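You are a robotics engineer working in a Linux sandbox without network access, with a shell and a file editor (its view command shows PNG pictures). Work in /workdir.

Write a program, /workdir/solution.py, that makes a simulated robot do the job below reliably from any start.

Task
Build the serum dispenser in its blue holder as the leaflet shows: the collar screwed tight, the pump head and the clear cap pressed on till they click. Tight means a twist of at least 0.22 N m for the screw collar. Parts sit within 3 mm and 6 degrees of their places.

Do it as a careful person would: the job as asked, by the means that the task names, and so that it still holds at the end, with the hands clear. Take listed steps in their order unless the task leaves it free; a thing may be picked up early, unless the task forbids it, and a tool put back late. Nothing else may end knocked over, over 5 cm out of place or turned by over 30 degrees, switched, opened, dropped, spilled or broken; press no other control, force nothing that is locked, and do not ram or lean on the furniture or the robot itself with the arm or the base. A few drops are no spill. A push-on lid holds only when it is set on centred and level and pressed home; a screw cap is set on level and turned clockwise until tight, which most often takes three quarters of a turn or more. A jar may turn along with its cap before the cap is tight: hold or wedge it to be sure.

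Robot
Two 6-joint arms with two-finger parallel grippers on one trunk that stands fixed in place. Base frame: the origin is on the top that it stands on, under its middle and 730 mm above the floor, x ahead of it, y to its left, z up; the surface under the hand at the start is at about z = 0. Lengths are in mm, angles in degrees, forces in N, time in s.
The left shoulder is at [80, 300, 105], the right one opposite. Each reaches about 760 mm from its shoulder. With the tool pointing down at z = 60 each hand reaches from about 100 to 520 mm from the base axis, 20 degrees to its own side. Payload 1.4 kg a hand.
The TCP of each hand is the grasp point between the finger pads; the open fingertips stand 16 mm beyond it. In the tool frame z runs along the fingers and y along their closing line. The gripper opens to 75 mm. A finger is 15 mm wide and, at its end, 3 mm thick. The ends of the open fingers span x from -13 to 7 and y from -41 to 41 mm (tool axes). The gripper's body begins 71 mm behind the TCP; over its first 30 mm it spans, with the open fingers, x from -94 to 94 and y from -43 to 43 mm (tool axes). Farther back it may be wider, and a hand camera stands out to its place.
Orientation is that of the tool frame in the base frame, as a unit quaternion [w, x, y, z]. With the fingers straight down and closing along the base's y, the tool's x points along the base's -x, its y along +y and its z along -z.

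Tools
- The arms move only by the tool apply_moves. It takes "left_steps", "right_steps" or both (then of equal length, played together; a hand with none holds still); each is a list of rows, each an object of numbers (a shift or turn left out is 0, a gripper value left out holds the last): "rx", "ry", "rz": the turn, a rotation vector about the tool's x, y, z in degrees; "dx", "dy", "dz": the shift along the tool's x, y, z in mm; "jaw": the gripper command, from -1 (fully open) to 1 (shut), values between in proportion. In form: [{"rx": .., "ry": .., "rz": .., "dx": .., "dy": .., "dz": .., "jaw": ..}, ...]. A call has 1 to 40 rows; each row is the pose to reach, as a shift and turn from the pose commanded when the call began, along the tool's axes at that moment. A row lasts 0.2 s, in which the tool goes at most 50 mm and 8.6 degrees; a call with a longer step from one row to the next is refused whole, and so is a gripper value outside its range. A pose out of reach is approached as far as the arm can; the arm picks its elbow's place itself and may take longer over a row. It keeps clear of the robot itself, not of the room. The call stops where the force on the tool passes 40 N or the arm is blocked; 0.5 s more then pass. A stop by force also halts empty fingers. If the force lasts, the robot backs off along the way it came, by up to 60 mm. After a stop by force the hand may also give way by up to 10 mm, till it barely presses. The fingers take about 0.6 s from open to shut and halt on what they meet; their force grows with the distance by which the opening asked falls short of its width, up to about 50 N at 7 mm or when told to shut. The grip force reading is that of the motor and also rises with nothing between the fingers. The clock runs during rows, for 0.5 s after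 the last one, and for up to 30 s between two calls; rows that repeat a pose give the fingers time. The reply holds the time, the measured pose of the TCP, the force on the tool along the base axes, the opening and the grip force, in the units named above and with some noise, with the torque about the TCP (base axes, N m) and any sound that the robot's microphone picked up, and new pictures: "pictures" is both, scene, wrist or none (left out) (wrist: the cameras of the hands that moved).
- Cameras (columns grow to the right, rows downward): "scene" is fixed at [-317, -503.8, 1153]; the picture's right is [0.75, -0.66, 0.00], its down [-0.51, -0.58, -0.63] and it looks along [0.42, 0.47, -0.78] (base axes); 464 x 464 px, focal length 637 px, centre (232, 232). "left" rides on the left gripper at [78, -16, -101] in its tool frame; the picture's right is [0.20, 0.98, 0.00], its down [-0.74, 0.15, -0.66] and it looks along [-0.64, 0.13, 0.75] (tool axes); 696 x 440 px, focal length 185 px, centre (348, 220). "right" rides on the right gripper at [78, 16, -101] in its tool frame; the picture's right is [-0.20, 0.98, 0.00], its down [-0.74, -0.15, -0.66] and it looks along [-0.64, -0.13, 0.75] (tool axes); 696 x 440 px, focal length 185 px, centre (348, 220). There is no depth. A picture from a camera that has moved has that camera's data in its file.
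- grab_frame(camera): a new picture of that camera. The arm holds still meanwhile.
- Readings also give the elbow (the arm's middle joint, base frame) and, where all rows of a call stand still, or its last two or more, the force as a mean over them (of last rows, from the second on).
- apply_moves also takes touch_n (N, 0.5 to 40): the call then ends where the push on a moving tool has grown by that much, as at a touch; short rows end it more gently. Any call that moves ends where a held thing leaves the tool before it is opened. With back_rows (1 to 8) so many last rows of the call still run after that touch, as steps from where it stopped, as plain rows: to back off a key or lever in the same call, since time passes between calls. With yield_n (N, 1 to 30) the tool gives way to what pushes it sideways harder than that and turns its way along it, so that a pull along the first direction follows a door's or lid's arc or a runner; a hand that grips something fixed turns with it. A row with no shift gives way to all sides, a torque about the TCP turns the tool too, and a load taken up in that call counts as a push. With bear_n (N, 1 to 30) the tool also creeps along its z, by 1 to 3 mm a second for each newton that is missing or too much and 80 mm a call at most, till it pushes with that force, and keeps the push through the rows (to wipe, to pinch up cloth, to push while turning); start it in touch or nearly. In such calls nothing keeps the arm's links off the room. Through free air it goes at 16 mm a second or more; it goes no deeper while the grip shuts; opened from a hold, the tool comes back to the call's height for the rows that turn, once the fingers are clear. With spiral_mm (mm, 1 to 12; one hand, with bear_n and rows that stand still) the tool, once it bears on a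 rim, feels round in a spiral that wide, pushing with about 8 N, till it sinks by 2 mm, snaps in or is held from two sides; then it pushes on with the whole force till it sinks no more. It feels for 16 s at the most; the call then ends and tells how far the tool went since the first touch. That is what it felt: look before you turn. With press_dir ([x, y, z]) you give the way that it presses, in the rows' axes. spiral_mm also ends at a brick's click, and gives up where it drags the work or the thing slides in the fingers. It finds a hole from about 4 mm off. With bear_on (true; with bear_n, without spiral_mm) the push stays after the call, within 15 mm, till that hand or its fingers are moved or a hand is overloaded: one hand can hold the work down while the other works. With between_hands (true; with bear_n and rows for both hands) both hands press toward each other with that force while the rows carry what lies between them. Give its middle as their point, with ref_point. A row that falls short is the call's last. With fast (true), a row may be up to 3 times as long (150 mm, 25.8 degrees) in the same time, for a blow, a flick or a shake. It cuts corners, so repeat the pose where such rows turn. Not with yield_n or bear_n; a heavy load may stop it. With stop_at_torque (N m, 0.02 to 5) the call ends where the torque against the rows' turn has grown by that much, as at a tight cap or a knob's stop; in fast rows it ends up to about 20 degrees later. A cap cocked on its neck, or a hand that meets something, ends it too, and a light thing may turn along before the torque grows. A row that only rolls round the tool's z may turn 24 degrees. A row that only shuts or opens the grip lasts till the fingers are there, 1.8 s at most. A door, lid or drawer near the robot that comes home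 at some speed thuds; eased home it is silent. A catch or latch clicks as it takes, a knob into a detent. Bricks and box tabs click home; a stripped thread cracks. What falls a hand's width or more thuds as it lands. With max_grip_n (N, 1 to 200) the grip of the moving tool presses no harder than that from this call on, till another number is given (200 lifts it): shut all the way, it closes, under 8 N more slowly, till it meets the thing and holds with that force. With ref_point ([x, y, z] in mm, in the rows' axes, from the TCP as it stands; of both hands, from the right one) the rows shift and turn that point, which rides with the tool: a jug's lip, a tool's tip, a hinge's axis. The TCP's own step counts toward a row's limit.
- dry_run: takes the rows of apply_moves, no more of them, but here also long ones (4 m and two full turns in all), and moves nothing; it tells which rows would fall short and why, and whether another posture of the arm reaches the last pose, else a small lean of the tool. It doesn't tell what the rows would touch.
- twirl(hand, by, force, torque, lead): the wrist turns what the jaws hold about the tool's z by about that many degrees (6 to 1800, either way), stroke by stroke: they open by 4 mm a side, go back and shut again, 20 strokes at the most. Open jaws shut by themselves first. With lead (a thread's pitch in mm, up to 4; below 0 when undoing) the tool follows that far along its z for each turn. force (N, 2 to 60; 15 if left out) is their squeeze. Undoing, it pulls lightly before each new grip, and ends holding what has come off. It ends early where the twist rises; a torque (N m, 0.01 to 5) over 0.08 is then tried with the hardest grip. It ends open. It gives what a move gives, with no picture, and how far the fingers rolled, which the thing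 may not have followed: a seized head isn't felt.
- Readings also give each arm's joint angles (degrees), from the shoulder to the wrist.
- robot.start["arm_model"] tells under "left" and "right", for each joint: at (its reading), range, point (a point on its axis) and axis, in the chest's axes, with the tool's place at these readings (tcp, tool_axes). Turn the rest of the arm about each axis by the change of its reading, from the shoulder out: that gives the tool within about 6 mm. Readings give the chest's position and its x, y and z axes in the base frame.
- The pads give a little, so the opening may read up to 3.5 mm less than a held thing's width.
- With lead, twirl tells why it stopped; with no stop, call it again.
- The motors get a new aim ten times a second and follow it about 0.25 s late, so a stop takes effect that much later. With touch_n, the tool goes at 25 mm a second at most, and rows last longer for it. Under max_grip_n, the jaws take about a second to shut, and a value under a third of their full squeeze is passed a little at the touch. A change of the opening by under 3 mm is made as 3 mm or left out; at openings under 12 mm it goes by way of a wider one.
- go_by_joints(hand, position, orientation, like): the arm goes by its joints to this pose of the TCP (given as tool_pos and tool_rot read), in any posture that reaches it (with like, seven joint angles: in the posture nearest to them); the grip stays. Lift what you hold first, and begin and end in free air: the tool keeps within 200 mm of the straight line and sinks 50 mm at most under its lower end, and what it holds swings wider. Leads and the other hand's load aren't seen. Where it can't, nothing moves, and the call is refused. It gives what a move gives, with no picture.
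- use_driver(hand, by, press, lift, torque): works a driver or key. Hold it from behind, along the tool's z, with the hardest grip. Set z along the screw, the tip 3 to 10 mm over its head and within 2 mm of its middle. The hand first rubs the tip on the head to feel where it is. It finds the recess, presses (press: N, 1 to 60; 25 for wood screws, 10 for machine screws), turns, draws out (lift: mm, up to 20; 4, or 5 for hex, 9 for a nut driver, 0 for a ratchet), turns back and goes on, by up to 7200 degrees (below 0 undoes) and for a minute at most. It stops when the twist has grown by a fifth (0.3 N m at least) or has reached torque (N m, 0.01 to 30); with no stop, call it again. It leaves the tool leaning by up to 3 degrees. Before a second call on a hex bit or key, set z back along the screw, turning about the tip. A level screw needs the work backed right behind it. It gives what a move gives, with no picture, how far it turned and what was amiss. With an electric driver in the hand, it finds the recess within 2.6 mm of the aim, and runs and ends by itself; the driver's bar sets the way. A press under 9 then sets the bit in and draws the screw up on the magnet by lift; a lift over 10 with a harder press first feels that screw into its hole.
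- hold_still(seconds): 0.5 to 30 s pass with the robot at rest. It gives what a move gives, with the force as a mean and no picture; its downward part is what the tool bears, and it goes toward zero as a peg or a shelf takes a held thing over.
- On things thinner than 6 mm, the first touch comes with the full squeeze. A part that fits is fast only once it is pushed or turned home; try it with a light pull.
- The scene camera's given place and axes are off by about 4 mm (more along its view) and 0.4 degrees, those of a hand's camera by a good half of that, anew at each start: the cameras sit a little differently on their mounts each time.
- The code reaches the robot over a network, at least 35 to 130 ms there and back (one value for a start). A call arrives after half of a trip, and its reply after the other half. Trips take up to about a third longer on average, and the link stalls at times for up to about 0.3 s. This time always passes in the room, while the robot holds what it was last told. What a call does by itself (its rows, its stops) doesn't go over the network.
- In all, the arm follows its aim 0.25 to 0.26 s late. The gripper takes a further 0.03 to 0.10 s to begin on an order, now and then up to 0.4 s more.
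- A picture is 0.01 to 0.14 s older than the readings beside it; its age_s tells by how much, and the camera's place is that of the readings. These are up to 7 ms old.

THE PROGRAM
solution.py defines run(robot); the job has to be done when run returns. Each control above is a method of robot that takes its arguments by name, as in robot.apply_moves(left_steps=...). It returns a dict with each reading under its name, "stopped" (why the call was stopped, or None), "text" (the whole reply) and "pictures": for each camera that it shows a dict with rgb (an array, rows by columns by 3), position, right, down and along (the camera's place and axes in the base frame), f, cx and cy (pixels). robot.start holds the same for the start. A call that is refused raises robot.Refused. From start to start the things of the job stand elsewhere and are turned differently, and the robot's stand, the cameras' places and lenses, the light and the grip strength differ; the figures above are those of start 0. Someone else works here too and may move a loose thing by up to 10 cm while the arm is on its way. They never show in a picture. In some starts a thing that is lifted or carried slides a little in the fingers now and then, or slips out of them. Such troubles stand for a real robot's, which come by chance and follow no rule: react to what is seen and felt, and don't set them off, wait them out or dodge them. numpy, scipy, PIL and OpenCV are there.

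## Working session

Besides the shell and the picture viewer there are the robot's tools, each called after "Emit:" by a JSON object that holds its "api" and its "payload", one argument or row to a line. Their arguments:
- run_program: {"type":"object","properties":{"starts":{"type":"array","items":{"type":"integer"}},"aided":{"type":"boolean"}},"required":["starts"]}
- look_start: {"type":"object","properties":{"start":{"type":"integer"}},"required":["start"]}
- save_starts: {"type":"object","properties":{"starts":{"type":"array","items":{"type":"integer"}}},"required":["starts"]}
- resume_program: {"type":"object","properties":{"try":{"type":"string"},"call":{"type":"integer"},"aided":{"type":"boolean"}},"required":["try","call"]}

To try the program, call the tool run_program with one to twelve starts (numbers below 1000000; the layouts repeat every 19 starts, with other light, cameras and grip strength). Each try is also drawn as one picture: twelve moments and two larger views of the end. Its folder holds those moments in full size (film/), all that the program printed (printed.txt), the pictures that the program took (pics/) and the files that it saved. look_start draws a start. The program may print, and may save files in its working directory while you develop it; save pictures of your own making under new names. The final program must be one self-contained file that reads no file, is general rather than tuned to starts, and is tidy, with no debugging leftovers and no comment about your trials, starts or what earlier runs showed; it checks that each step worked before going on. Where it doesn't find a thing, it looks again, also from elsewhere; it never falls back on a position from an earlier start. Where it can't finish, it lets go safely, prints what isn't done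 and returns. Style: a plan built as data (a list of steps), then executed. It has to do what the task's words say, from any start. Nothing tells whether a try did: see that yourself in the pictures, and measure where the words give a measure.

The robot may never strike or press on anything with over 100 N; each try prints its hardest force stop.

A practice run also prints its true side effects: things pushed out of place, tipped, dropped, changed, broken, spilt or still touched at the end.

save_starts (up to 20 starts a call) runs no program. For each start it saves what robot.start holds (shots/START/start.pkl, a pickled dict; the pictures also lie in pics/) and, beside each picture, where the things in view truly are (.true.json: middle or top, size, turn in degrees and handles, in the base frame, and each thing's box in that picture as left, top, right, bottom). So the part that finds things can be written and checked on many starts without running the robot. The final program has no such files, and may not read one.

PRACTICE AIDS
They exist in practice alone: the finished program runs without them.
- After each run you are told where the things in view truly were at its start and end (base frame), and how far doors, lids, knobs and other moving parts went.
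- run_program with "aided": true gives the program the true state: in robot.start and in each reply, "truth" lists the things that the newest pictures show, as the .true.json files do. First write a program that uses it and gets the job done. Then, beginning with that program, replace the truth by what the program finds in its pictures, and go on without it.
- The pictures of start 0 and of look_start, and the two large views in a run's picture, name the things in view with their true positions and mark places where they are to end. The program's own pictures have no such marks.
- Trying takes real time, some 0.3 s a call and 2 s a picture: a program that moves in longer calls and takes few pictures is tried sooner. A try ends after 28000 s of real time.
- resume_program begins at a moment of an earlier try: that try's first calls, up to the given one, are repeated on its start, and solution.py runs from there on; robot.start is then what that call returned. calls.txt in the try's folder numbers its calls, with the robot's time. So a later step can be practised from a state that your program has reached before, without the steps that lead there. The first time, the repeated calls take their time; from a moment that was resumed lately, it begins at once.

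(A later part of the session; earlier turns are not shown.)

```bash
cd /workdir; cat dev/hook.py; echo ------; sed -n '/^# ---- survey/,$p' solution.py | head -150; echo -----; tail -120 solution.py
```

```text
import pickle
class Log:
    def __init__(s,robot):
        s._r=robot; s.start=robot.start; s.Refused=robot.Refused; s.log=[('start',{},robot.start)]
    def __getattr__(s,n):
        f=getattr(s._r,n)
        def g(**kw):
            r=f(**kw); s.log.append((n,kw,r)); return r
        return g
    def save(s): pickle.dump(s.log,open('log.pkl','wb'))
np.set_printoptions(precision=2,suppress=True,linewidth=170)
------
-----
        """Takes in the readings of a reply."""
        self.reply = reply
        w, x, y, z = reply[self.side + "_tool_rot"]
        self.read = frame(Rotation.from_quat([x, y, z, w]).as_matrix(), reply[self.side + "_tool_pos"])
        q = self.solve(self.read, np.array(reply[self.side + "_joint angles"])[self.joints], self.chain)[0]
        self.slack = float(np.clip(self.slack + (q[0] - self.q[0]) / USUAL_ERRORS[PLAY], -1, 1))
        self.q = q
        self.width = reply[self.side + "_gripper_width"]
        self.force = np.array(reply[self.side + "_contact_force"])
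        return reply

    @property
    def pose(self):
        return self.true_chain(self.q, self.slack)[0]

    @property
    def mount(self):
        return self.lens @ twist(self.errors[MOUNT])

    def play(self, steps, **options):
        """Plays poses given relative to the present command, as rows."""
        jaw = float(np.clip(1 - 2 * self.opening / JAW_SPAN, -1, 1))
        rows = [dict(zip(("rx", "ry", "rz", "dx", "dy", "dz"), map(float, row)), jaw=jaw)
                for row in twist_of(np.asarray(steps))]
        return self.take(self.robot.apply_moves(**{self.side + "_steps": rows}, **options))

    def path(self, goal, speed, start=None):
        """Eased poses to the goal, swinging round the arm's foot and keeping the hand's lean."""
        start = self.pose if start is None else start
        ends = []
        for pose in (start, goal):
            reach = pose[:3, 3] - self.foot
            yaw = bearing(pose[:3, 1]) - 90
            lean = turn(-yaw * UP) @ pose[:3, :3]
            ends.append((np.array([np.hypot(*reach[:2]), bearing(reach), reach[2],
                                   wrap(yaw - bearing(reach))]), lean))
        (first, lean), (last, last_lean) = ends
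        change, bend = last - first, turn_of(lean.T @ last_lean)
        length = np.linalg.norm([change[0], np.radians(change[1]) * max(first[0], last[0]), change[2]])
        angle = max(abs(change[1] + change[3]), abs(change[3])) + np.linalg.norm(bend)
        count = int(np.ceil(1.5 * max(length / speed, angle / 7.0, 0.1)))
        share = np.arange(1, count + 1) / count
        share = (share ** 2 * (3 - 2 * share))[:, None]
        radius, swing, height, yaw = (first + share * change).T
        at = self.foot + np.c_[radius * np.cos(np.radians(swing)), radius * np.sin(np.radians(swing)), height]
        return upright(at, swing + yaw) @ frame(lean @ turn(share * bend), np.zeros(3))

    def move(self, goal, speed=35.0, **options):
        """Moves to a true pose; speed is in mm a row."""
        reads = self.chain(self.solve(self.path(goal, speed))[0])[0]
        reads = np.concatenate([reads, reads[-1:]])
        origin = self.read
        for first in range(0, len(reads), ROWS_PER_CALL):
            part = reads[first:first + ROWS_PER_CALL]
            if self.play(inv(origin) @ part, **options)["stopped"]:
                break
            origin = part[-1]
        return self.reply["stopped"]

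    def settle(self, goal, within=0.6, tries=8):
        """Nudges the soft arm until it rests at the goal."""
        for _ in range(tries):
            miss = twist_of(inv(self.pose) @ goal)
            if np.linalg.norm(miss[3:]) < within and np.linalg.norm(miss[:3]) < 0.8:
                break
            self.play([twist(miss * min(0.9, 20 / np.linalg.norm(miss[3:]), 6 / np.linalg.norm(miss[:3])))])

    def set_jaw(self, opening, force=200, rows=4):
        self.opening = opening
        self.play([np.eye(4)] * rows, max_grip_n=force)

    def look(self):
        return View(self, self.robot.grab_frame(camera=self.side)["pictures"][self.side])


def lens_pose(picture):
    axes = np.c_[picture["right"], picture["down"], picture["along"]]
    return frame(turn(turn_of(axes)), picture["position"])
import pickle
class Log:
    def __init__(s,robot):
        s._r=robot; s.start=robot.start; s.Refused=robot.Refused; s.log=[('start',{},robot.start)]
    def __getattr__(s,n):
        f=getattr(s._r,n)
        def g(**kw):
            r=f(**kw); s.log.append((n,kw,r)); return r
        return g
    def save(s): pickle.dump(s.log,open('log.pkl','wb'))
np.set_printoptions(precision=2,suppress=True,linewidth=170)
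import json
class View:
    def __init__(s,a,p): pass
def run(robot):
    robot=Log(robot)
    cam=robot.start['pictures']['scene']['position']
    lay=min(range(19),key=lambda s:np.linalg.norm(np.array(json.load(open(f'/workdir/shots/{s}/pics/000_scene.json'))['position'])-cam))
    stand={0:(230,290),1:(280,190),2:(280,190),3:(280,190),4:(230,240),5:(230,190),6:(230,240),7:(280,290),8:(280,290),9:(230,240),10:(280,290),11:(230,640),12:(280,190),13:(230,290),14:(280,190),15:(280,290),16:(280,290),17:(280,190),18:(280,490)}[lay]
    H=np.array([stand[0]+20,stand[1]-190,0.]); print('layout',lay,H)
    arms=[Arm(robot,s) for s in ('left','right')]
    def ring(a,az,r=205,z=180,pitch=10): return hand_pose(a.foot+[r*np.cos(np.radians(az)),r*np.sin(np.radians(az)),z],az,pitch)
    try:
        for a in arms:
            a.move(ring(a,bearing(a.pose[:3,3]-a.foot)))
        for a in arms:
            out=np.sign(a.foot[1])
            if np.linalg.norm(H-a.foot)>540: continue
            for az in (70,35,0,-35,-65):
                a.move(ring(a,az*out)); a.look()
            phi=bearing(H-a.foot)
            for dr,dt,z,yaw,pitch in [(-20,-120,135,-30,10),(-40,-90,140,45,15),(-90,0,135,0,35),(0,0,130,0,10),(40,0,200,0,30),(-40,90,140,-45,15),(-20,120,135,30,10)]:
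                at=H+turn(phi*UP)@[dr,dt,z]
                for extra in (0,8,16,24):
                    P=hand_pose(at,phi+yaw,pitch+extra); c=(P@a.mount)[:3,3]
                    if a.solve(P)[1]>4 and np.hypot(*(c-a.foot)[:2])>90 and c[2]>125:
                        a.move(P); print(a.side,dr,dt,extra,twist_of(inv(a.pose)@P),a.reply['stopped']); a.look(); break
                else: print('skip',a.side,dr,dt)
            a.move(ring(a,25*out))
        robot.grab_frame(camera='scene')
    finally:
        robot.save()
```

```bash
cd /workdir; cat dev/show.py; echo -----; cat dev/geo.py; echo -----; cat dev/models.py; echo ----; cat dev/lay.py; python3 dev/lay.py
```

```text
import pickle,cv2,numpy as np,sys
def load(run):
    import glob
    return pickle.load(open(glob.glob(f'/workdir/runs/{run}*/log.pkl')[0],'rb'))
def proj(pic,P):
    d=np.asarray(P,float)-pic['position']
    return np.stack([pic['cx']+pic['f']*(d@pic['right'])/(d@pic['along']),pic['cy']+pic['f']*(d@pic['down'])/(d@pic['along'])],-1)
def virt(pic,P,half,size=420):
    """upright virtual camera looking at P; half = half field in mm at P"""
    a=np.asarray(P,float)-pic['position']; D=np.linalg.norm(a); a/=D
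    r=np.cross(a,[0,0,1.]); r/=np.linalg.norm(r); d=np.cross(a,r)
    g=(np.arange(size)-size/2+.5)/(size/2)*half
    X=P+g[None,:,None]*r+g[:,None,None]*d
    uv=(proj(pic,X)-0.5).astype(np.float32)
    return cv2.remap(pic['rgb'][:,:,::-1].copy(),uv[...,0],uv[...,1],cv2.INTER_CUBIC)
def grid(ims,n):
    h=max(i.shape[0] for i in ims); w=max(i.shape[1] for i in ims)
    ims=[cv2.copyMakeBorder(i,0,h-i.shape[0],0,w-i.shape[1],0) for i in ims]
    ims=ims+[ims[0]*0]*(-len(ims)%n)
    return np.vstack([np.hstack(ims[i:i+n]) for i in range(0,len(ims),n)])
-----
import sys; sys.path.insert(0,'/workdir/dev')
from sfm import *
from scipy.optimize import least_squares
def cam(v): 
    return dict(v['pic'],position=v['pt'],right=v['Rt'][:,0],down=v['Rt'][:,1],along=v['Rt'][:,2])
def circle(r,z,n=48):
    a=np.arange(n)*2*np.pi/n
    return np.c_[r*np.cos(a),r*np.sin(a),np.full(n,z)],np.c_[-np.sin(a),np.cos(a),0*a]
def line(a,b,n=10,m=0.12):
    a=np.array(a,float); b=np.array(b,float); t=np.linspace(m,1-m,n)[:,None]
    return a+t*(b-a),np.tile((b-a)/np.linalg.norm(b-a),(n,1))
def rect(hx,hy,z,n=10):
    c=[(hx,hy,z),(-hx,hy,z),(-hx,-hy,z),(hx,-hy,z)]
    L=[line(c[i],c[i-1],n) for i in range(4)]
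    return np.vstack([l[0] for l in L]),np.vstack([l[1] for l in L])
def sides(r,z0,z1,eye,n=8):
    a=np.arctan2(eye[1],eye[0]); d=np.arccos(min(1,r/np.hypot(*eye[:2])))
    L=[line((r*np.cos(b),r*np.sin(b),z0),(r*np.cos(b),r*np.sin(b),z1),n) for b in (a-d,a+d)]
    return np.vstack([l[0] for l in L]),np.vstack([l[1] for l in L])
def visible(P,eye,inside):
    d=eye-P; d/=np.linalg.norm(d,axis=1)[:,None]
    return ~inside(P[:,None]+d[:,None]*np.arange(1,90,1.0)[:,None]).any(1)
def measure(pic,P,Tn,reach,mask=None):
    u=proj(pic,P); t=proj(pic,P+0.3*Tn)-u; t/=np.linalg.norm(t,axis=1)[:,None]; n=np.c_[-t[:,1],t[:,0]]
    s=np.arange(-reach-1,reach+1.01,0.25)
    G=u[:,None,None]+s[None,:,None,None]*n[:,None,None]+np.array([-1,0,1.])[None,None,:,None]*t[:,None,None]-.5
    im=pic.setdefault('fl',pic['rgb'].astype(np.float32))
    A=cv2.remap(im,G[...,0].reshape(len(P),-1).astype(np.float32),G[...,1].reshape(len(P),-1).astype(np.float32),cv2.INTER_CUBIC,borderMode=cv2.BORDER_REPLICATE).reshape(len(P),len(s),3,3).mean(2)
    g=np.linalg.norm(A[:,6:]-A[:,:-6],axis=2); s=s[3:-3]
    pk=(g[:,1:-1]>=g[:,2:])&(g[:,1:-1]>g[:,:-2]); i=(g[:,1:-1]*pk*np.exp(-.5*(s[1:-1]/reach)**2)).argmax(1)+1; k=np.arange(len(P))
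    a,b,c=g[k,i-1],g[k,i],g[k,i+1]; off=s[i]+0.25*0.5*(a-c)/np.minimum(a-2*b+c,-1e-6)
    ok=pk[k,i-1]&(b>8)&(u[:,0]>4)&(u[:,0]<692)&(u[:,1]>4)&(u[:,1]<436)&((P-pic['position'])@pic['along']>20)
    if mask is not None: ok&=mask[np.clip(u[:,1],0,439).astype(int),np.clip(u[:,0],0,695).astype(int)]==0
    return u+off[:,None]*n,n,ok,b
MASK={s:cv2.imread(f'/workdir/dev/mask_{s}.png',0) for s in ('left','right')}
def place(p):
    return Rot.from_euler('zxy',[p.get('yaw',0),p.get('tx',0),p.get('ty',0)],degrees=True).as_matrix(),np.array([p['x'],p['y'],p['z']])
def fit(model,p,free,V,reaches=(4,3,2,1.5,1.2,1.2)):
    p=dict(p)
    def pts(p,pic):
        R,c=place(p); eye=R.T@(pic['position']-c); E,inside=model(p,eye)
        return np.vstack([e[0] for e in E]),np.vstack([e[1] for e in E]),R,c,eye,inside
    for reach in reaches:
        obs=[]
        for v in V:
            pic=v['cam']; P,Tn,R,c,eye,inside=pts(p,pic)
            q,n,ok,b=measure(pic,P@R.T+c,Tn@R.T,reach,MASK[v['side']]); ok&=visible(P,eye,inside)
            obs.append((q,n,ok,b))
        def res(x):
            pp=dict(p,**dict(zip(free,x))); out=[]
            for v,(q,n,ok,b) in zip(V,obs):
                P,Tn,R,c,_,_=pts(pp,v['cam']); out.append((((proj(v['cam'],P@R.T+c)-q)*n).sum(1)*np.minimum(1,b/30))[ok])
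            return np.concatenate(out+[0.02*(x-x0)])
        x0=np.array([p[k] for k in free],float)
        r=least_squares(res,x0,loss='cauchy',f_scale=reach/4,max_nfev=6); p.update(zip(free,r.x))
    print({k:round(float(v),2) for k,v in p.items()},'med',np.median(np.abs(r.fun)).round(2),len(r.fun))
    return p
def overlay(model,p,v,zc,half,size=380):
    pic=v['cam']; R,c=place(p); eye=R.T@(pic['position']-c); E,inside=model(p,eye); P=np.vstack([e[0] for e in E]); P=P[visible(P,eye,inside)]@R.T+c
    C=c+R[:,2]*zc; im=virt(pic,C,half,size)
    a=C-pic['position']; D=np.linalg.norm(a); a/=D; r=np.cross(a,[0,0,1.]); r/=np.linalg.norm(r); d=np.cross(a,r)
    Q=P-pic['position']; uv=np.c_[Q@r,Q@d]/(Q@a)[:,None]*D/half*size/2+size/2-.5
    for u in uv: cv2.circle(im,(int(u[0]*16),int(u[1]*16)),14,(0,255,0),-1,cv2.LINE_AA,4)
    return im
def holder(p,eye):
    E=[rect(p['px'],p['py'],0),rect(p['px'],p['py'],p['ph']),rect(p['b'],p['b'],p['bh']),rect(p['c'],p['c'],p['bh']),rect(p['i'],p['i'],p['ih'])]
    E+=[(circle(p['sr'],p['sh'],10)[0]+[a*p['sx'],b*p['sy'],0],circle(1,0,10)[1]) for a in (-1,1) for b in (-1,1)]
    def inside(X):
        x,y,z=np.abs(X[...,0]),np.abs(X[...,1]),X[...,2]; m=np.maximum(x,y)
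        return (x<p['px']-.2)&(y<p['py']-.2)&(z<p['ph']-.2)|(m<p['b']-.2)&(z<p['bh']-.2)&(m>p['i']+.2+np.maximum(0,z-p['ih']))
    return E,inside
def lathe(circles,cyls,solid):
    def model(p,eye):
        g=lambda a:p[a] if isinstance(a,str) else a
        E=[circle(g(r),g(z)) for r,z in circles]+[sides(g(r),g(a),g(b),eye) for r,a,b in cyls]
        def inside(X):
            rr=np.hypot(X[...,0],X[...,1]); z=X[...,2]
            return np.any([(rr>g(r0)+.15)&(rr<g(r1)-.15)&(z>g(a)+.1)&(z<g(b)-.15) for r0,r1,a,b in solid],axis=0)
        return E,inside
    return model
def near(V,c,D,n=14):
    W=[v for v in V if (c-v['pt'])@v['Rt'][:,2]>30 and 15<proj(v['cam'],c)[0]<680 and 15<proj(v['cam'],c)[1]<430 and MASK[v['side']][int(proj(v['cam'],c)[1]),int(proj(v['cam'],c)[0])]==0 and np.linalg.norm(c-v['pt'])<D]
    return sorted(W,key=lambda v:np.linalg.norm(c-v['pt']))[:n]
-----
from geo import *
def case(p,eye):
    h=p['h']; E=[circle(p['ro'],p['H']),circle(p['ri'],p['H']),sides(p['rn'],p['S']+1,p['H']-1,eye,4),rect(h,h,0,6),rect(h,h,p['S'],6)]
    a=np.arctan2(eye[1],eye[0]); cr=p['cr']
    C=np.array([[1,1],[-1,1],[-1,-1],[1,-1]])*(h-cr)
    for sg in (-1,1):
        d=C-eye[:2]; ang=(np.arctan2(-d[:,1],-d[:,0])-a+np.pi)%(2*np.pi)-np.pi; k=np.argmax(sg*ang); u=d[k]/np.linalg.norm(d[k]); c=C[k]+sg*cr*np.array([-u[1],u[0]])
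        E.append(line((*c,0),(*c,p['S']),14))
    def inside(X):
        x,y,z=np.abs(X[...,0]),np.abs(X[...,1]),X[...,2]; r=np.hypot(x,y)
        return (r>p['ri']+.2)&((np.hypot(np.maximum(x-h+cr,0),np.maximum(y-h+cr,0))<cr-.2)&(z<p['S']-.2)|(r<p['rn']-.2)&(z<p['H']-.2))
    return E,inside
Z=dict(z=0,yaw=0,tx=0,ty=0)
OBJ={
'holder':(holder,dict(Z,x=245.45,y=107.31,yaw=1.95,px=39.82,py=47.52,ph=5.47,b=28.85,bh=37.68,c=22.95,i=20.5,ih=35.19,sr=3.93,sh=6.69,sx=31,sy=38.64),20,65),
'case':(case,dict(Z,x=242,y=213,yaw=1,h=20,H=82,S=70,ro=18,ri=16.5,rn=18.3,cr=2),41,60),
'cartridge':(lathe([('r',0),('r',88),('r','w'),('c',88),('i','iz')],[('r',0,88)],[(0,'r',0,70),('c','r',70,88),('i','r',70,'iz')]),dict(Z,x=118,y=113,r=15,w=71,c=8.7,i=7,iz=86.3),44,60),
'insert':(lathe([('rp',0),(14.5,'f0'),(14.5,'f1'),('rb','b0'),('rc','b1'),('rs','s')],[('rp',0,'f0'),('rb','f1','b0'),('rs','b1','s')],[(0,'rp',0,'f0'),(0,14.5,'f0','f1'),(0,'rb','f1','b0'),(0,'rc','f1','b1'),(0,'rs',0,'s')]),dict(Z,x=361,y=222,rp=7,f0=13,f1=15,rb=9,b0=25,rc=7.7,b1=26.3,rs=3,s=45.3),23,34),
'spring':(lathe([('r',12),('i',12),('r',0)],[('r',0,12)],[('i','r',0,12)]),dict(Z,x=393,y=171,r=6,i=3.7),6,16),
'collar':(lathe([('r',0),('r','s'),('rt',31),('i',31)],[('r',0,'s'),('rt','s',31)],[(0,'r',0,'s'),('i','rt',0,31)]),dict(Z,x=144,y=-23,r=20.7,s=23,rt=17,i=9.5),15,34),
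'head':(lathe([('r',0),('r','s'),('rt',25),('d','dz')],[('r',0,'s')],[(0,'r',0,'s'),(0,'rt',0,25)]),dict(Z,x=175,y=184,r=11,s=23.5,rt=9.5,d=2.6,dz=25.3),13,24),
'cap':(lathe([('r',0),('r','g'),('rt',42)],[('rt','g',41)],[(0,'rt',0,42)]),dict(Z,x=277,y=-43,r=20,g=2,rt=19.7),21,36),
}
----
import json,pickle,numpy as np
for s in range(19):
    T={}
    for c in ['scene','left','right']:
        for t in json.load(open(f'shots/{s}/pics/000_{c}.true.json'))['things']:
            T.setdefault(t['name'],t)
            if 'box' in t: T[t['name']].setdefault('seen',[]).append(c[0])
    d=pickle.load(open(f'shots/{s}/start.pkl','rb'))
    print('---',s,'L',d['left_tool_pos'],'R',d['right_tool_pos'],'cam',d['pictures']['scene']['position'],d['pictures']['scene']['f'],d['pictures']['left']['f'],d['pictures']['right']['f'])
    for n,t in T.items():
        if 'hose' in n and 'red' not in n: continue
        print('   ',n,t['centre'],t['size'],t['yaw'],t['tilt'],''.join(t.get('seen',[])))
--- 0 L [398.1, 296.6, 117.1] R [303.5, -297.3, 125.5] cam [-317.  -503.8 1153. ] 637.4 185.2 185.2
    square outer case [242.0, 213.0, 41.0] [40.0, 40.0, 82.0] -89.0 0 s
    serum cartridge [118.0, 113.0, 44.0] [30.0, 30.0, 88.0] 7.0 0 s
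    pump insert [361.0, 222.0, 23.0] [29.0, 29.0, 46.0] 62.0 0 sl
    return spring [393.0, 171.0, 6.0] [12.0, 12.0, 12.0] -150.0 0 sl
    screw collar [144.0, -23.0, 15.0] [42.0, 42.0, 31.0] -16.0 0 s
    pump head [175.0, 184.0, 13.0] [22.0, 22.0, 25.0] 78.0 0 s
    clear cap [277.0, -43.0, 21.0] [40.0, 40.0, 42.0] 34.0 0 sr
    pump stand [230.0, 290.0, 7.0] [44.0, 44.0, 14.0] -90.0 0 s
    red hose plug [151.0, -185.0, 7.0] [15.0, 15.0, 45.0] 180.0 90 s
    serum dispenser leaflet [523.0, 107.0, 133.0] [420.0, 193.0, 265.0] -89.0 0 slr
--- 1 L [396.7, 296.8, 109.6] R [387.9, -220.5, 117.5] cam [-440.2 -852.1 1348.3] 637.4 185.2 185.2
    square outer case [388.0, 78.0, 41.0] [40.0, 40.0, 82.0] 54.0 0 slr
    serum cartridge [410.0, -61.0, 44.0] [30.0, 30.0, 88.0] 174.0 0 r
    pump insert [114.0, 127.0, 23.0] [29.0, 29.0, 46.0] -38.0 0 s
    return spring [430.0, 8.0, 6.0] [12.0, 12.0, 12.0] -123.0 0 r
    screw collar [138.0, 22.0, 15.0] [42.0, 42.0, 31.0] 52.0 0 s
    pump head [206.0, 18.0, 13.0] [22.0, 22.0, 25.0] 125.0 0 s
    clear cap [156.0, -62.0, 21.0] [40.0, 40.0, 42.0] -29.0 0 s
    pump stand [280.0, 190.0, 7.0] [44.0, 44.0, 14.0] -90.0 0 sl
    red hose plug [201.0, -285.0, 7.0] [15.0, 15.0, 45.0] 180.0 90 s
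    serum dispenser leaflet [572.0, -19.0, 133.0] [420.0, 193.0, 265.0] -92.0 0 slr
--- 2 L [394.8, 296.3, 109.5] R [388.1, -220.6, 117.0] cam [-282.9  740.7  919.9] 637.4 185.2 185.2
    square outer case [241.0, -112.0, 41.0] [40.0, 40.0, 82.0] 166.0 0 s
    serum cartridge [190.0, -7.0, 44.0] [30.0, 30.0, 88.0] -76.0 0 s
    pump insert [381.0, 175.0, 23.0] [29.0, 29.0, 46.0] -82.0 0 sl
    return spring [303.0, -111.0, 6.0] [12.0, 12.0, 12.0] -69.0 0 sr
    screw collar [398.0, -15.0, 15.0] [42.0, 42.0, 31.0] 21.0 0 slr
    pump head [348.0, -140.0, 13.0] [22.0, 22.0, 25.0] 169.0 0 sr
    clear cap [247.0, 119.0, 21.0] [40.0, 40.0, 42.0] -89.0 0 s
    pump stand [280.0, 190.0, 7.0] [44.0, 44.0, 14.0] -90.0 0 sl
    red hose plug [201.0, -285.0, 7.0] [15.0, 15.0, 45.0] 180.0 90 s
    serum dispenser leaflet [551.0, 76.0, 133.0] [420.0, 193.0, 265.0] -94.0 0 slr
--- 3 L [397.0, 297.0, 107.0] R [389.1, -220.1, 116.6] cam [-498.   756.1 1387.6] 637.4 185.2 185.2
    square outer case [319.0, 289.0, 41.0] [40.0, 40.0, 82.0] -23.0 0 sl
    serum cartridge [425.0, -31.0, 44.0] [30.0, 30.0, 88.0] -170.0 0 slr
    pump insert [378.0, 174.0, 23.0] [29.0, 29.0, 46.0] -101.0 0 l
    screw collar [224.0, 266.0, 15.0] [42.0, 42.0, 31.0] -8.0 0 s
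    pump head [247.0, 134.0, 13.0] [22.0, 22.0, 25.0] 107.0 0 s
    clear cap [397.0, -161.0, 21.0] [40.0, 40.0, 42.0] -140.0 0 sr
    pump stand [280.0, 190.0, 7.0] [44.0, 44.0, 14.0] -90.0 0 l
    red hose plug [201.0, -285.0, 7.0] [15.0, 15.0, 45.0] 180.0 90 s
    serum dispenser leaflet [578.0, -43.0, 133.0] [420.0, 193.0, 265.0] -91.0 0 slr
--- 4 L [398.4, 296.8, 115.6] R [306.3, -296.4, 121.4] cam [-109.9 -445.6  869.8] 637.4 185.2 185.2
    square outer case [144.0, 125.0, 41.0] [40.0, 40.0, 82.0] 175.0 0 s
    serum cartridge [179.0, -66.0, 44.0] [30.0, 30.0, 88.0] 44.0 0 s
    pump insert [205.0, 153.0, 23.0] [29.0, 29.0, 46.0] 52.0 0 s
    return spring [366.0, -188.0, 6.0] [12.0, 12.0, 12.0] -172.0 0 sr
    screw collar [304.0, 188.0, 15.0] [42.0, 42.0, 31.0] 122.0 0 sl
    pump head [83.0, 30.0, 13.0] [22.0, 22.0, 25.0] 59.0 0 s
    clear cap [247.0, -104.0, 21.0] [40.0, 40.0, 42.0] -164.0 0 sr
    pump stand [230.0, 240.0, 7.0] [44.0, 44.0, 14.0] -90.0 0 s
    serum dispenser leaflet [530.0, 128.0, 133.0] [420.0, 193.0, 265.0] -90.0 0 slr
--- 5 L [397.3, 296.5, 109.9] R [388.0, -220.0, 118.3] cam [-314.4  925.8 1393.2] 637.4 185.2 185.2
    square outer case [315.0, 245.0, 41.0] [40.0, 40.0, 82.0] -132.0 0 sl
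    serum cartridge [212.0, -85.0, 44.0] [30.0, 30.0, 88.0] -160.0 0 s
    pump insert [127.0, -20.0, 23.0] [29.0, 29.0, 46.0] -95.0 0 s
    return spring [338.0, -132.0, 6.0] [12.0, 12.0, 12.0] -29.0 0 r
    screw collar [201.0, 93.0, 15.0] [42.0, 42.0, 31.0] -9.0 0 s
    pump head [55.0, 56.0, 13.0] [22.0, 22.0, 25.0] -110.0 0 s
    clear cap [349.0, 101.0, 21.0] [40.0, 40.0, 42.0] -36.0 0 lr
    serum dispenser leaflet [511.0, 4.0, 133.0] [420.0, 193.0, 265.0] -88.0 0 slr
    red hose plug [151.0, -285.0, 7.0] [15.0, 15.0, 45.0] 180.0 90 s
--- 6 L [394.8, 297.1, 118.9] R [306.2, -297.5, 123.9] cam [-243.6 -335.9  864.4] 608.3 185.2 185.2
    square outer case [348.0, -3.0, 41.0] [40.0, 40.0, 82.0] 68.0 0 slr
    serum cartridge [73.0, 152.0, 44.0] [30.0, 30.0, 88.0] -86.0 0 s
    pump insert [97.0, 35.0, 23.0] [29.0, 29.0, 46.0] -124.0 0 s
    return spring [260.0, -50.0, 6.0] [12.0, 12.0, 12.0] 67.0 0 sr
    screw collar [199.0, -46.0, 15.0] [42.0, 42.0, 31.0] 129.0 0 s
    pump head [302.0, -95.0, 13.0] [22.0, 22.0, 25.0] -4.0 0 sr
    clear cap [198.0, 133.0, 21.0] [40.0, 40.0, 42.0] -86.0 0 s
    red hose plug [151.0, -235.0, 7.0] [15.0, 15.0, 45.0] 180.0 90 s
    pump stand [230.0, 240.0, 7.0] [44.0, 44.0, 14.0] -90.0 0 s
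    serum dispenser leaflet [513.0, 64.0, 133.0] [420.0, 193.0, 265.0] -96.0 0 slr
--- 7 L [397.8, 296.5, 124.8] R [384.8, -220.7, 127.9] cam [-339.8 -402.   626.4] 637.4 185.2 185.2
    square outer case [355.0, 355.0, 41.0] [40.0, 40.0, 82.0] -46.0 0 sl
    serum cartridge [164.0, 143.0, 44.0] [30.0, 30.0, 88.0] 137.0 0 s
    pump insert [240.0, -10.0, 23.0] [29.0, 29.0, 46.0] -77.0 0 s
    return spring [399.0, 25.0, 6.0] [12.0, 12.0, 12.0] 28.0 0 slr
    screw collar [254.0, -84.0, 15.0] [42.0, 42.0, 31.0] 179.0 0 s
    pump head [379.0, -98.0, 13.0] [22.0, 22.0, 25.0] 90.0 0 sr
    clear cap [148.0, -106.0, 21.0] [40.0, 40.0, 42.0] -32.0 0 s
    pump stand [280.0, 290.0, 7.0] [44.0, 44.0, 14.0] -90.0 0 sl
    serum dispenser leaflet [537.0, 126.0, 133.0] [420.0, 193.0, 265.0] -90.0 0 slr
    red hose plug [201.0, -185.0, 7.0] [15.0, 15.0, 45.0] 180.0 90 s
--- 8 L [397.3, 296.7, 119.9] R [385.5, -221.2, 128.1] cam [-429.7  848.3  790.4] 637.4 185.2 185.2
    square outer case [371.0, 305.0, 41.0] [40.0, 40.0, 82.0] -96.0 0 sl
    serum cartridge [102.0, 172.0, 44.0] [30.0, 30.0, 88.0] -171.0 0 s
    pump insert [280.0, 190.0, 23.0] [29.0, 29.0, 46.0] -126.0 0 s
    return spring [385.0, 222.0, 6.0] [12.0, 12.0, 12.0] 3.0 0 sl
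    screw collar [241.0, -107.0, 15.0] [42.0, 42.0, 31.0] 168.0 0 s
    pump head [360.0, -48.0, 13.0] [22.0, 22.0, 25.0] 99.0 0 sr
    clear cap [123.0, 12.0, 21.0] [40.0, 40.0, 42.0] -11.0 0 s
    pump stand [280.0, 290.0, 7.0] [44.0, 44.0, 14.0] -90.0 0 sl
    red hose plug [201.0, -185.0, 7.0] [15.0, 15.0, 45.0] 180.0 90 s
    serum dispenser leaflet [534.0, 49.0, 133.0] [420.0, 193.0, 265.0] -94.0 0 slr
--- 9 L [395.1, 296.8, 118.5] R [305.6, -297.0, 124.5] cam [-141.   400.6  841.2] 583.7 185.2 185.2
    square outer case [310.0, -29.0, 41.0] [40.0, 40.0, 82.0] 176.0 0 sr
    serum cartridge [333.0, 166.0, 44.0] [30.0, 30.0, 88.0] -136.0 0 sl
    pump insert [179.0, 164.0, 23.0] [29.0, 29.0, 46.0] 74.0 0 s
    return spring [73.0, -139.0, 6.0] [12.0, 12.0, 12.0] -57.0 0 s
    screw collar [202.0, -80.0, 15.0] [42.0, 42.0, 31.0] 35.0 0 s
    pump head [275.0, -89.0, 13.0] [22.0, 22.0, 25.0] 148.0 0 sr
    clear cap [167.0, 7.0, 21.0] [40.0, 40.0, 42.0] -4.0 0 s
    red hose plug [151.0, -235.0, 7.0] [15.0, 15.0, 45.0] 180.0 90 s
    pump stand [230.0, 240.0, 7.0] [44.0, 44.0, 14.0] -90.0 0 s
    serum dispenser leaflet [509.0, 0.0, 133.0] [420.0, 193.0, 265.0] -85.0 0 slr
--- 10 L [396.7, 297.2, 122.5] R [385.1, -221.3, 125.7] cam [-398.5 -354.5 1084.4] 637.4 185.2 185.2
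    square outer case [199.0, -107.0, 41.0] [40.0, 40.0, 82.0] 136.0 0 s
    serum cartridge [382.0, 363.0, 44.0] [30.0, 30.0, 88.0] -68.0 0 sl
    pump insert [390.0, 171.0, 23.0] [29.0, 29.0, 46.0] -65.0 0 sl
    return spring [288.0, 344.0, 6.0] [12.0, 12.0, 12.0] -133.0 0 sl
    screw collar [300.0, -120.0, 15.0] [42.0, 42.0, 31.0] -91.0 0 sr
    pump head [322.0, -56.0, 13.0] [22.0, 22.0, 25.0] 97.0 0 sr
    clear cap [254.0, -17.0, 21.0] [40.0, 40.0, 42.0] 52.0 0 s
    pump stand [280.0, 290.0, 7.0] [44.0, 44.0, 14.0] -90.0 0 sl
    serum dispenser leaflet [553.0, 141.0, 133.0] [420.0, 193.0, 265.0] -98.0 0 slr
    red hose plug [201.0, -185.0, 7.0] [15.0, 15.0, 45.0] 180.0 90 s
--- 11 L [397.3, 295.4, 117.8] R [397.5, -296.9, 117.7] cam [-216.8  817.1  835. ] 502.8 185.2 185.2
    square outer case [248.0, 250.0, 41.0] [40.0, 40.0, 82.0] 14.0 0 s
    serum cartridge [391.0, 341.0, 44.0] [30.0, 30.0, 88.0] -90.0 0 sl
    pump insert [313.0, 363.0, 23.0] [29.0, 29.0, 46.0] -12.0 0 sl
    return spring [136.0, 512.0, 6.0] [12.0, 12.0, 12.0] -73.0 0 s
    screw collar [123.0, 615.0, 15.0] [42.0, 42.0, 31.0] 116.0 0 s
    pump head [61.0, 516.0, 13.0] [22.0, 22.0, 25.0] 40.0 0 s
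    clear cap [348.0, 524.0, 21.0] [40.0, 40.0, 42.0] 114.0 0 sl
    serum dispenser leaflet [529.0, 450.0, 133.0] [420.0, 193.0, 265.0] -90.0 0 sl
    pump stand [230.0, 640.0, 7.0] [44.0, 44.0, 14.0] -90.0 0 s
--- 12 L [397.8, 296.3, 109.3] R [388.2, -220.6, 117.6] cam [-477.3 -835.7 1362.1] 637.4 185.2 185.2
    square outer case [169.0, 28.0, 41.0] [40.0, 40.0, 82.0] -47.0 0 s
    serum cartridge [234.0, -101.0, 44.0] [30.0, 30.0, 88.0] -44.0 0 s
    pump insert [220.0, 144.0, 23.0] [29.0, 29.0, 46.0] 88.0 0 s
    return spring [399.0, 12.0, 6.0] [12.0, 12.0, 12.0] 176.0 0 lr
    screw collar [427.0, -106.0, 15.0] [42.0, 42.0, 31.0] 78.0 0 r
    pump head [469.0, -203.0, 13.0] [22.0, 22.0, 25.0] 38.0 0 sr
    clear cap [356.0, 117.0, 21.0] [40.0, 40.0, 42.0] 174.0 0 sl
    pump stand [280.0, 190.0, 7.0] [44.0, 44.0, 14.0] -90.0 0 sl
    red hose plug [201.0, -285.0, 7.0] [15.0, 15.0, 45.0] 180.0 90 s
    serum dispenser leaflet [571.0, 53.0, 133.0] [420.0, 193.0, 265.0] -90.0 0 slr
--- 13 L [396.3, 296.4, 118.8] R [306.2, -296.9, 126.2] cam [   5.1   40.5 1037.4] 487.6 185.2 185.2
    square outer case [108.0, 167.0, 41.0] [40.0, 40.0, 82.0] -94.0 0 s
    serum cartridge [210.0, 207.0, 44.0] [30.0, 30.0, 88.0] 147.0 0 s
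    pump insert [347.0, 135.0, 23.0] [29.0, 29.0, 46.0] -125.0 0 sl
    return spring [278.0, 271.0, 6.0] [12.0, 12.0, 12.0] 71.0 0 sl
    screw collar [167.0, 8.0, 15.0] [42.0, 42.0, 31.0] -130.0 0 s
    pump head [352.0, 50.0, 13.0] [22.0, 22.0, 25.0] 31.0 0 slr
    clear cap [258.0, -18.0, 21.0] [40.0, 40.0, 42.0] 132.0 0 sr
    pump stand [230.0, 290.0, 7.0] [44.0, 44.0, 14.0] -90.0 0 s
    serum dispenser leaflet [510.0, 114.0, 133.0] [420.0, 193.0, 265.0] -92.0 0 slr
    red hose plug [151.0, -185.0, 7.0] [15.0, 15.0, 45.0] 180.0 90 s
--- 14 L [397.8, 296.9, 116.2] R [387.4, -220.5, 118.9] cam [ 80.9 243.1 978.7] 534.7 185.2 185.2
    square outer case [333.0, -105.0, 41.0] [40.0, 40.0, 82.0] 30.0 0 sr
    serum cartridge [235.0, 119.0, 44.0] [30.0, 30.0, 88.0] 92.0 0 s
    pump insert [371.0, 58.0, 23.0] [29.0, 29.0, 46.0] -145.0 0 slr
    return spring [189.0, -137.0, 6.0] [12.0, 12.0, 12.0] -132.0 0 s
    screw collar [146.0, 83.0, 15.0] [42.0, 42.0, 31.0] 112.0 0 s
    pump head [388.0, -41.0, 13.0] [22.0, 22.0, 25.0] -62.0 0 sr
    clear cap [439.0, 52.0, 21.0] [40.0, 40.0, 42.0] -161.0 0 slr
    pump stand [280.0, 190.0, 7.0] [44.0, 44.0, 14.0] -90.0 0 s
    red hose plug [201.0, -285.0, 7.0] [15.0, 15.0, 45.0] 180.0 90 s
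    serum dispenser leaflet [579.0, 0.0, 133.0] [420.0, 193.0, 265.0] -90.0 0 slr
--- 15 L [397.2, 296.7, 122.3] R [385.4, -221.1, 129.7] cam [-260.5 -474.4  610.2] 637.4 185.2 185.2
    square outer case [307.0, 227.0, 41.0] [40.0, 40.0, 82.0] 175.0 0 sl
    serum cartridge [114.0, 107.0, 44.0] [30.0, 30.0, 88.0] 76.0 0 s
    pump insert [234.0, 203.0, 23.0] [29.0, 29.0, 46.0] -179.0 0 s
    return spring [423.0, 104.0, 6.0] [12.0, 12.0, 12.0] 127.0 0 slr
    screw collar [416.0, 227.0, 15.0] [42.0, 42.0, 31.0] 163.0 0 sl
    pump head [259.0, -115.0, 13.0] [22.0, 22.0, 25.0] -124.0 0 s
    clear cap [193.0, 28.0, 21.0] [40.0, 40.0, 42.0] -130.0 0 s
    pump stand [280.0, 290.0, 7.0] [44.0, 44.0, 14.0] -90.0 0 sl
    red hose plug [201.0, -185.0, 7.0] [15.0, 15.0, 45.0] 180.0 90 s
    serum dispenser leaflet [571.0, 86.0, 133.0] [420.0, 193.0, 265.0] -93.0 0 slr
--- 16 L [398.9, 297.3, 114.8] R [385.1, -221.2, 126.3] cam [-640.8  680.6  737.1] 637.4 185.2 185.2
    square outer case [101.0, 144.0, 41.0] [40.0, 40.0, 82.0] -113.0 0 s
    serum cartridge [282.0, -18.0, 44.0] [30.0, 30.0, 88.0] -138.0 0 s
    pump insert [390.0, 22.0, 23.0] [29.0, 29.0, 46.0] -54.0 0 slr
    return spring [293.0, 225.0, 6.0] [12.0, 12.0, 12.0] 169.0 0 l
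    screw collar [183.0, -58.0, 15.0] [42.0, 42.0, 31.0] 147.0 0 s
    pump head [335.0, 185.0, 13.0] [22.0, 22.0, 25.0] -9.0 0 l
    clear cap [336.0, -111.0, 21.0] [40.0, 40.0, 42.0] -148.0 0 sr
    pump stand [280.0, 290.0, 7.0] [44.0, 44.0, 14.0] -90.0 0 sl
    red hose plug [201.0, -185.0, 7.0] [15.0, 15.0, 45.0] 180.0 90 s
    serum dispenser leaflet [554.0, 90.0, 133.0] [420.0, 193.0, 265.0] -84.0 0 slr
--- 17 L [398.9, 298.5, 120.9] R [388.9, -220.1, 122.1] cam [-220.6  498.7  818.4] 633.0 185.2 185.2
    square outer case [84.0, 158.0, 41.0] [40.0, 40.0, 82.0] -8.0 0 s
    serum cartridge [317.0, -137.0, 44.0] [30.0, 30.0, 88.0] -113.0 0 sr
    pump insert [375.0, 18.0, 23.0] [29.0, 29.0, 46.0] 106.0 0 slr
    return spring [162.0, 72.0, 6.0] [12.0, 12.0, 12.0] 174.0 0 s
    screw collar [182.0, -28.0, 15.0] [42.0, 42.0, 31.0] -149.0 0 s
    pump head [322.0, 135.0, 13.0] [22.0, 22.0, 25.0] -161.0 0 sl
    clear cap [405.0, 113.0, 21.0] [40.0, 40.0, 42.0] -56.0 0 lr
    pump stand [280.0, 190.0, 7.0] [44.0, 44.0, 14.0] -90.0 0 s
    red hose plug [201.0, -285.0, 7.0] [15.0, 15.0, 45.0] 180.0 90 s
    serum dispenser leaflet [575.0, -42.0, 133.0] [420.0, 193.0, 265.0] -92.0 0 slr
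--- 18 L [188.4, 629.4, 108.6] R [398.3, -297.1, 117.6] cam [-234.  -610.3 1146.8] 592.8 185.2 185.2
    square outer case [285.0, 153.0, 41.0] [40.0, 40.0, 82.0] 146.0 0 s
    serum cartridge [377.0, 90.0, 44.0] [30.0, 30.0, 88.0] 51.0 0 s
    pump insert [167.0, 463.0, 23.0] [29.0, 29.0, 46.0] -178.0 0 sl
    return spring [356.0, 204.0, 6.0] [12.0, 12.0, 12.0] 2.0 0 l
    screw collar [170.0, 380.0, 15.0] [42.0, 42.0, 31.0] 95.0 0 sl
    pump head [82.0, 152.0, 13.0] [22.0, 22.0, 25.0] 110.0 0 s
    clear cap [332.0, 415.0, 21.0] [40.0, 40.0, 42.0] -109.0 0 sl
    pump stand [280.0, 490.0, 7.0] [44.0, 44.0, 14.0] -90.0 0 sl
    red hose plug [201.0, 15.0, 7.0] [15.0, 15.0, 45.0] 180.0 90 s
```

```bash
cd /workdir; sed -n 1,40p dev/carve.py; echo ----; cat dev/sfm.py | head -90; ls runs/009_start0 runs/009_start0/pics | head -60; cat runs/009_start0/calls.txt | head -30; df -h /workdir | tail -1; du -sh runs
```

```text
from fitk2 import *
from base import quat
import io,contextlib
PAR={'left':np.array([[0.12,0.21,0.04,1.3,-0.38,1.61],[-0.17,-1.07,0,10.49,-0.19,-2.24],[0.07,0.45,-0.43,2.01,0.59,0.89],[0,0.05,0.1,0.22,0.92,-0.41]]),
'right':np.array([[0.15,-0.23,-0.06,-3.24,2.03,-4.86],[-0.09,-0.45,0,-8.81,-2.18,1.53],[-0.4,-0.01,-0.66,-2.39,-1.68,-0.34],[0,0.04,0.11,0.13,0.87,-0.38]])}
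def true(s,r,R0,p0,mount):
    p,R,P,A=M[s].fk(Q(r,s)); pts=np.array([(P[1]+P[2])/2,(P[2]+P[3])/2,P[4],p-90*R[:,2]]); m=np.array([1.3,1.0,0.8,0.9]); first=[1,2,3,5]
    g=np.array([sum(A[j]@np.cross(pts[i]-P[j],[0,0,-9.81*m[i]])/1000 for i in range(4) if first[i]>=j) for j in range(6)])
    x=PAR[s]; R,p=pred([dict(R=R0,p=p0,A=A,P=P)],(x[2]+x[3]*g)[None],x[0]*mount,x[1]); return R[0],p[0]
def tcam(s,r,pic):
    R,p=true(s,r,np.c_[pic['right'],pic['down'],pic['along']],pic['position'],1)
    return dict(pic,position=p,right=R[:,0],down=R[:,1],along=R[:,2])
if __name__=='__main__':
  L=load('008'); g=np.mgrid[-110:110:1.5,-110:110:1.5,-130:24:1.5].transpose(1,2,3,0); cnt=np.zeros(g.shape[:3],int); ims=[]
  for k,(n,kw,r) in enumerate(L):
    if n!='grab_frame': continue
    q=L[k-1][2]; pic=tcam('right',q,r['pictures']['right']); R,p=true('left',q,quat(q['left_tool_rot']),np.array(q['left_tool_pos']),0)
    uv=proj(pic,p+g@R.T); im=cv2.GaussianBlur(pic['rgb'].max(2),(0,0),0.5)
    val=cv2.remap(im,(uv[...,0]-.5).reshape(len(g),-1).astype(np.float32),(uv[...,1]-.5).reshape(len(g),-1).astype(np.float32),cv2.INTER_LINEAR).reshape(cnt.shape)
    cnt+=val>100
    ims.append(virt(pic,p-50*R[:,2],120,250))
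  occ=cnt<=2; np.save('occ.npy',occ)
  sl=[]
  for z in (14,8,0,-10,-20,-30,-40,-50,-60,-70,-80,-90,-100,-120):
    o=occ[:,:,int((z+130)/1.5)]; im=cv2.cvtColor(cv2.resize((o*200).astype(np.uint8),(250,250),interpolation=0),8)
    for t in range(-100,101,20):
        a=int((t+110)/220*250); c=(0,0,255) if t==0 else (0,90,0); cv2.line(im,(a,0),(a,250),c); cv2.line(im,(0,a),(250,a),c)
    cv2.putText(im,str(z),(3,18),0,.6,(0,255,255),2); sl.append(im)
  cv2.imwrite('v.png',grid(ims[0:22:3][:7]+sl,7))
----
import sys; sys.path.insert(0,'/workdir/dev')
from show import *
from scipy.spatial.transform import Rotation as Rot
import scipy.sparse as sp, scipy.sparse.linalg as spl
np.set_printoptions(precision=2,suppress=True,linewidth=170)
def views(L,sides=('left','right')):
    V=[]
    for k,(n,kw,r) in enumerate(L):
        for s,pic in (r.get('pictures') or {}).items():
            if s in sides: V.append(dict(k=k,side=s,pic=pic,r=r,R=Rot.from_matrix(np.c_[pic['right'],pic['down'],pic['along']]).as_matrix(),p=np.array(pic['position'],float)))
    return V
def gripmask(V,side):
    a=np.array([v['pic']['rgb'].mean(2) for v in V if v['side']==side])
    sd=a.std(0); m=(np.percentile(a,70,axis=0)<75)|(sd<14)
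    m[:170]=0
    n,lab=cv2.connectedComponents(m.astype(np.uint8)); m=lab==lab[430,360 if side=='right' else 330]
    c=cv2.convexHull(cv2.findNonZero(m.astype(np.uint8))); m2=np.zeros(m.shape,np.uint8); cv2.fillConvexPoly(m2,c,1)
    return cv2.dilate(m2,np.ones((15,15),np.uint8))
def feats(v,mask):
    pic=v['pic']; F=480; W,H=1200,920
    x,y=np.meshgrid((np.arange(W)-W/2+.5)/(2*F),(np.arange(H)-H/2+.5)/(2*F))
    def ray(x,y):
        r=x*x+y*y; return 2*x/(1-r),2*y/(1-r)
    a,b=ray(x,y); mu=(pic['cx']+pic['f']*a-.5).astype(np.float32); mv=(pic['cy']+pic['f']*b-.5).astype(np.float32)
    g=cv2.remap(cv2.cvtColor(pic['rgb'],cv2.COLOR_RGB2GRAY),mu,mv,cv2.INTER_CUBIC)
    m=cv2.erode(cv2.remap(1-mask,mu,mv,cv2.INTER_NEAREST),np.ones((9,9),np.uint8))
    kp,de=cv2.SIFT_create(1500,contrastThreshold=0.02,enable_precise_upscale=True).detectAndCompute(g,m) if False else cv2.SIFT_create(1500,3,0.02,10,1.6,True).detectAndCompute(g,m)
    P=np.array([k.pt for k in kp]); a,b=ray((P[:,0]-W/2+.5)/(2*F),(P[:,1]-H/2+.5)/(2*F))
    d=np.c_[a,b,np.ones(len(a))]; v['d']=d/np.linalg.norm(d,axis=1)[:,None]
    v['de']=np.sqrt(de/de.sum(1)[:,None]).astype(np.float32)
def match(V,maxpairs=14):
    pairs=set()
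    for i,v in enumerate(V):
        c=[np.linalg.norm(v['p']-w['p'])/5+np.degrees(np.arccos(min(1,v['R'][:,2]@w['R'][:,2]))) for w in V]
        for j in np.argsort(c)[1:maxpairs+1]: pairs.add((min(i,j),max(i,j)))
    par={}
    def find(a):
        while par.setdefault(a,a)!=a: par[a]=par[par[a]]; a=par[a]
        return a
    for i,j in sorted(pairs):
        a,b=V[i],V[j]; S=a['de']@b['de'].T
        da=a['d']@a['R'].T; db=b['d']@b['R'].T
        j1=S.argmax(1); i1=S.argmax(0); s=np.sort(S,1)[:,-2:]
        ok=(i1[j1]==np.arange(len(j1)))&((2-2*s[:,1])<0.6*(2-2*s[:,0]))
        I=np.where(ok)[0]; J=j1[I]
        t=b['p']-a['p']
        if np.linalg.norm(t)>15:
            n=np.cross(da[I],t); n/=np.linalg.norm(n,axis=1)[:,None]; g=np.abs((n*db[J]).sum(1))<0.15; I,J=I[g],J[g]
        if len(I)<15: continue
        if np.linalg.norm(t)>15:
            E,m=cv2.findEssentialMat(a['d'][I,:2]/a['d'][I,2:],b['d'][J,:2]/b['d'][J,2:],np.eye(3),cv2.RANSAC,0.999,0.7/185)
            if m is None: continue
            m=m.ravel()>0
        else: m=(da[I]*db[J]).sum(1)>0.995
        if m.sum()<15: continue
        for x,y in zip(I[m],J[m]): par[find((i,x))]=find((j,y))
    T={}
    for a in list(par): T.setdefault(find(a),[]).append(a)
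    return [t for t in T.values() if len(t)>=3 and len({a for a,_ in t})==len(t)]
def skew(v):
    z=np.zeros(len(v)); return np.stack([z,-v[:,2],v[:,1],v[:,2],z,-v[:,0],-v[:,1],v[:,0],z],1).reshape(-1,3,3)
def ba(V,T,iters=30):
    ci=np.array([a for t in T for a,_ in t]); pi=np.array([k for k,t in enumerate(T) for _ in t]); D=np.array([V[a]['d'][x] for t in T for a,x in t])
    R=np.array([v['R'] for v in V]); C=np.array([v['p'] for v in V]); R0=R.copy(); C0=C.copy(); n=len(V); m=len(T)
    first=np.array([np.where(pi==k)[0][0] for k in range(m)])
    O=C[ci[first]].copy(); U=np.einsum('nij,nj->ni',R[ci[first]],D[first])
    rho=np.clip(np.where(U[:,2]<-0.25,-U[:,2]/O[:,2],1/1500),1/3000,1/60)
    B1=np.cross(D,[0,1,0.]); B1/=np.linalg.norm(B1,axis=1)[:,None]; B=np.stack([B1,np.cross(D,B1)],1)
    for it in range(iters):
        E1=np.cross(U,[0.1,0.2,0.97]); E1/=np.linalg.norm(E1,axis=1)[:,None]; E=np.stack([E1,np.cross(U,E1)],2)
        X=U[pi]+rho[pi,None]*(O[pi]-C[ci]); N=np.linalg.norm(X,axis=1)
        A=np.einsum('nij,nkj->nik',B,R[ci])*(185/N)[:,None,None]
        r=np.einsum('nij,nj->ni',A,X); A=A-r[:,:,None]*(X/N[:,None]**2)[:,None,:]
        e=np.linalg.norm(r,axis=1); sc=max(0.3,12*0.7**it); w=1/(1+(e/sc)**2)/0.3**2
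        Jc=np.concatenate([A@skew(X),-A*rho[pi,None,None]],2); Jp=np.concatenate([A@E[pi],(A@(O[pi]-C[ci])[:,:,None])*1e-3],2)
        rows=np.arange(2*len(ci)).reshape(-1,2,1); sw=np.sqrt(w)[:,None,None]
        JC=sp.csr_matrix(((Jc*sw).ravel(),(np.broadcast_to(rows,Jc.shape).ravel(),np.broadcast_to(ci[:,None,None]*6+np.arange(6),Jc.shape).ravel())),shape=(2*len(ci),6*n))
        JP=sp.csr_matrix(((Jp*sw).ravel(),(np.broadcast_to(rows,Jp.shape).ravel(),np.broadcast_to(pi[:,None,None]*3+np.arange(3),Jp.shape).ravel())),shape=(2*len(ci),3*m))
        rr=(r*sw[:,0]).ravel()
        Hp=np.zeros((m,3,3)); np.add.at(Hp,pi,np.einsum('nij,nik->njk',Jp*sw,Jp*sw)); Hp+=np.diag([1,1,0.05])
        Hi=sp.block_diag(list(np.linalg.inv(Hp)),format='csr'); W=(JC.T@JP)
        pw=np.tile([1/0.1**2]*3+[1/30.**2]*3,n); pr=np.c_[Rot.from_matrix(R@R0.transpose(0,2,1)).as_rotvec(),C-C0].ravel()
        S=(JC.T@JC-W@Hi@W.T).toarray()+np.diag(pw); g=JC.T@rr-W@(Hi@(JP.T@rr))+pw*pr
        dc=-np.linalg.solve(S,g); dp=-(Hi@(JP.T@rr+W.T@dc)).reshape(m,3); dc=dc.reshape(n,6)
        R=Rot.from_rotvec(dc[:,:3]).as_matrix()@R; C=C+dc[:,3:]
        U=U+np.einsum('nij,nj->ni',E,dp[:,:2]); U/=np.linalg.norm(U,axis=1)[:,None]; rho=np.clip(rho+dp[:,2]*1e-3,0,1/30)
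    print('median px',np.median(e),'inl',(e<1).mean(),len(e))
    for i,v in enumerate(V): v['Rt']=R[i]; v['pt']=C[i]; v['n']=((ci==i)&(e<1)).sum()
    return O+U/np.maximum(rho,1e-5)[:,None]
if __name__=='__main__':
runs/009_start0:
calls.txt
film
film.png
log.pkl
pics
printed.txt
solution.py

runs/009_start0/pics:
000_left.json
000_left.png
000_right.json
000_right.png
000_scene.json
000_scene.png
005_left.json
005_left.png
007_left.json
007_left.png
010_left.json
010_left.png
012_left.json
012_left.png
014_left.json
014_left.png
017_left.json
017_left.png
019_left.json
019_left.png
022_left.json
022_left.png
024_left.json
024_left.png
027_left.json
027_left.png
029_left.json
029_left.png
033_right.json
033_right.png
036_right.json
036_right.png
038_right.json
038_right.png
041_right.json
041_right.png
043_right.json
043_right.png
046_right.json
046_right.png
048_right.json
048_right.png
051_right.json
051_right.png
053_right.json
053_right.png
055_right.json
055_right.png
058_right.json
058_right.png
1 2.2 s apply_moves
2 3.6 s apply_moves
3 7.6 s apply_moves
4 7.7 s grab_frame
5 10.2 s apply_moves
6 10.2 s grab_frame
7 12.7 s apply_moves
8 12.8 s grab_frame
9 15.2 s apply_moves
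10 15.3 s grab_frame
11 17.5 s apply_moves
12 17.6 s grab_frame
13 19.4 s apply_moves
14 19.6 s grab_frame
15 24.0 s apply_moves
16 24.1 s grab_frame
17 28.1 s apply_moves
18 28.2 s grab_frame
19 30.0 s apply_moves
20 30.1 s grab_frame
21 34.6 s apply_moves
22 34.7 s grab_frame
23 39.1 s apply_moves
24 39.2 s grab_frame
25 42.2 s apply_moves
26 46.2 s apply_moves
27 46.3 s grab_frame
28 48.8 s apply_moves
29 48.9 s grab_frame
30 51.3 s apply_moves
/dev/vda        252G  2.7G   79G   4% /
660M	runs
```

```bash
cd /workdir; sed -i "s/a.move(P); print(a.side,dr,dt,extra,twist_of(inv(a.pose)@P),a.reply\['stopped'\]); a.look(); break/a.move(P); a.look(); break/; s/else: print('skip',a.side,dr,dt)/else: pass/" solution.py; grep -n "print" solution.py; cp solution.py dev/survey_solution.py
```

```text
260:np.set_printoptions(precision=2,suppress=True,linewidth=170)
269:    H=np.array([stand[0]+20,stand[1]-190,0.]); print('layout',lay,H)
```

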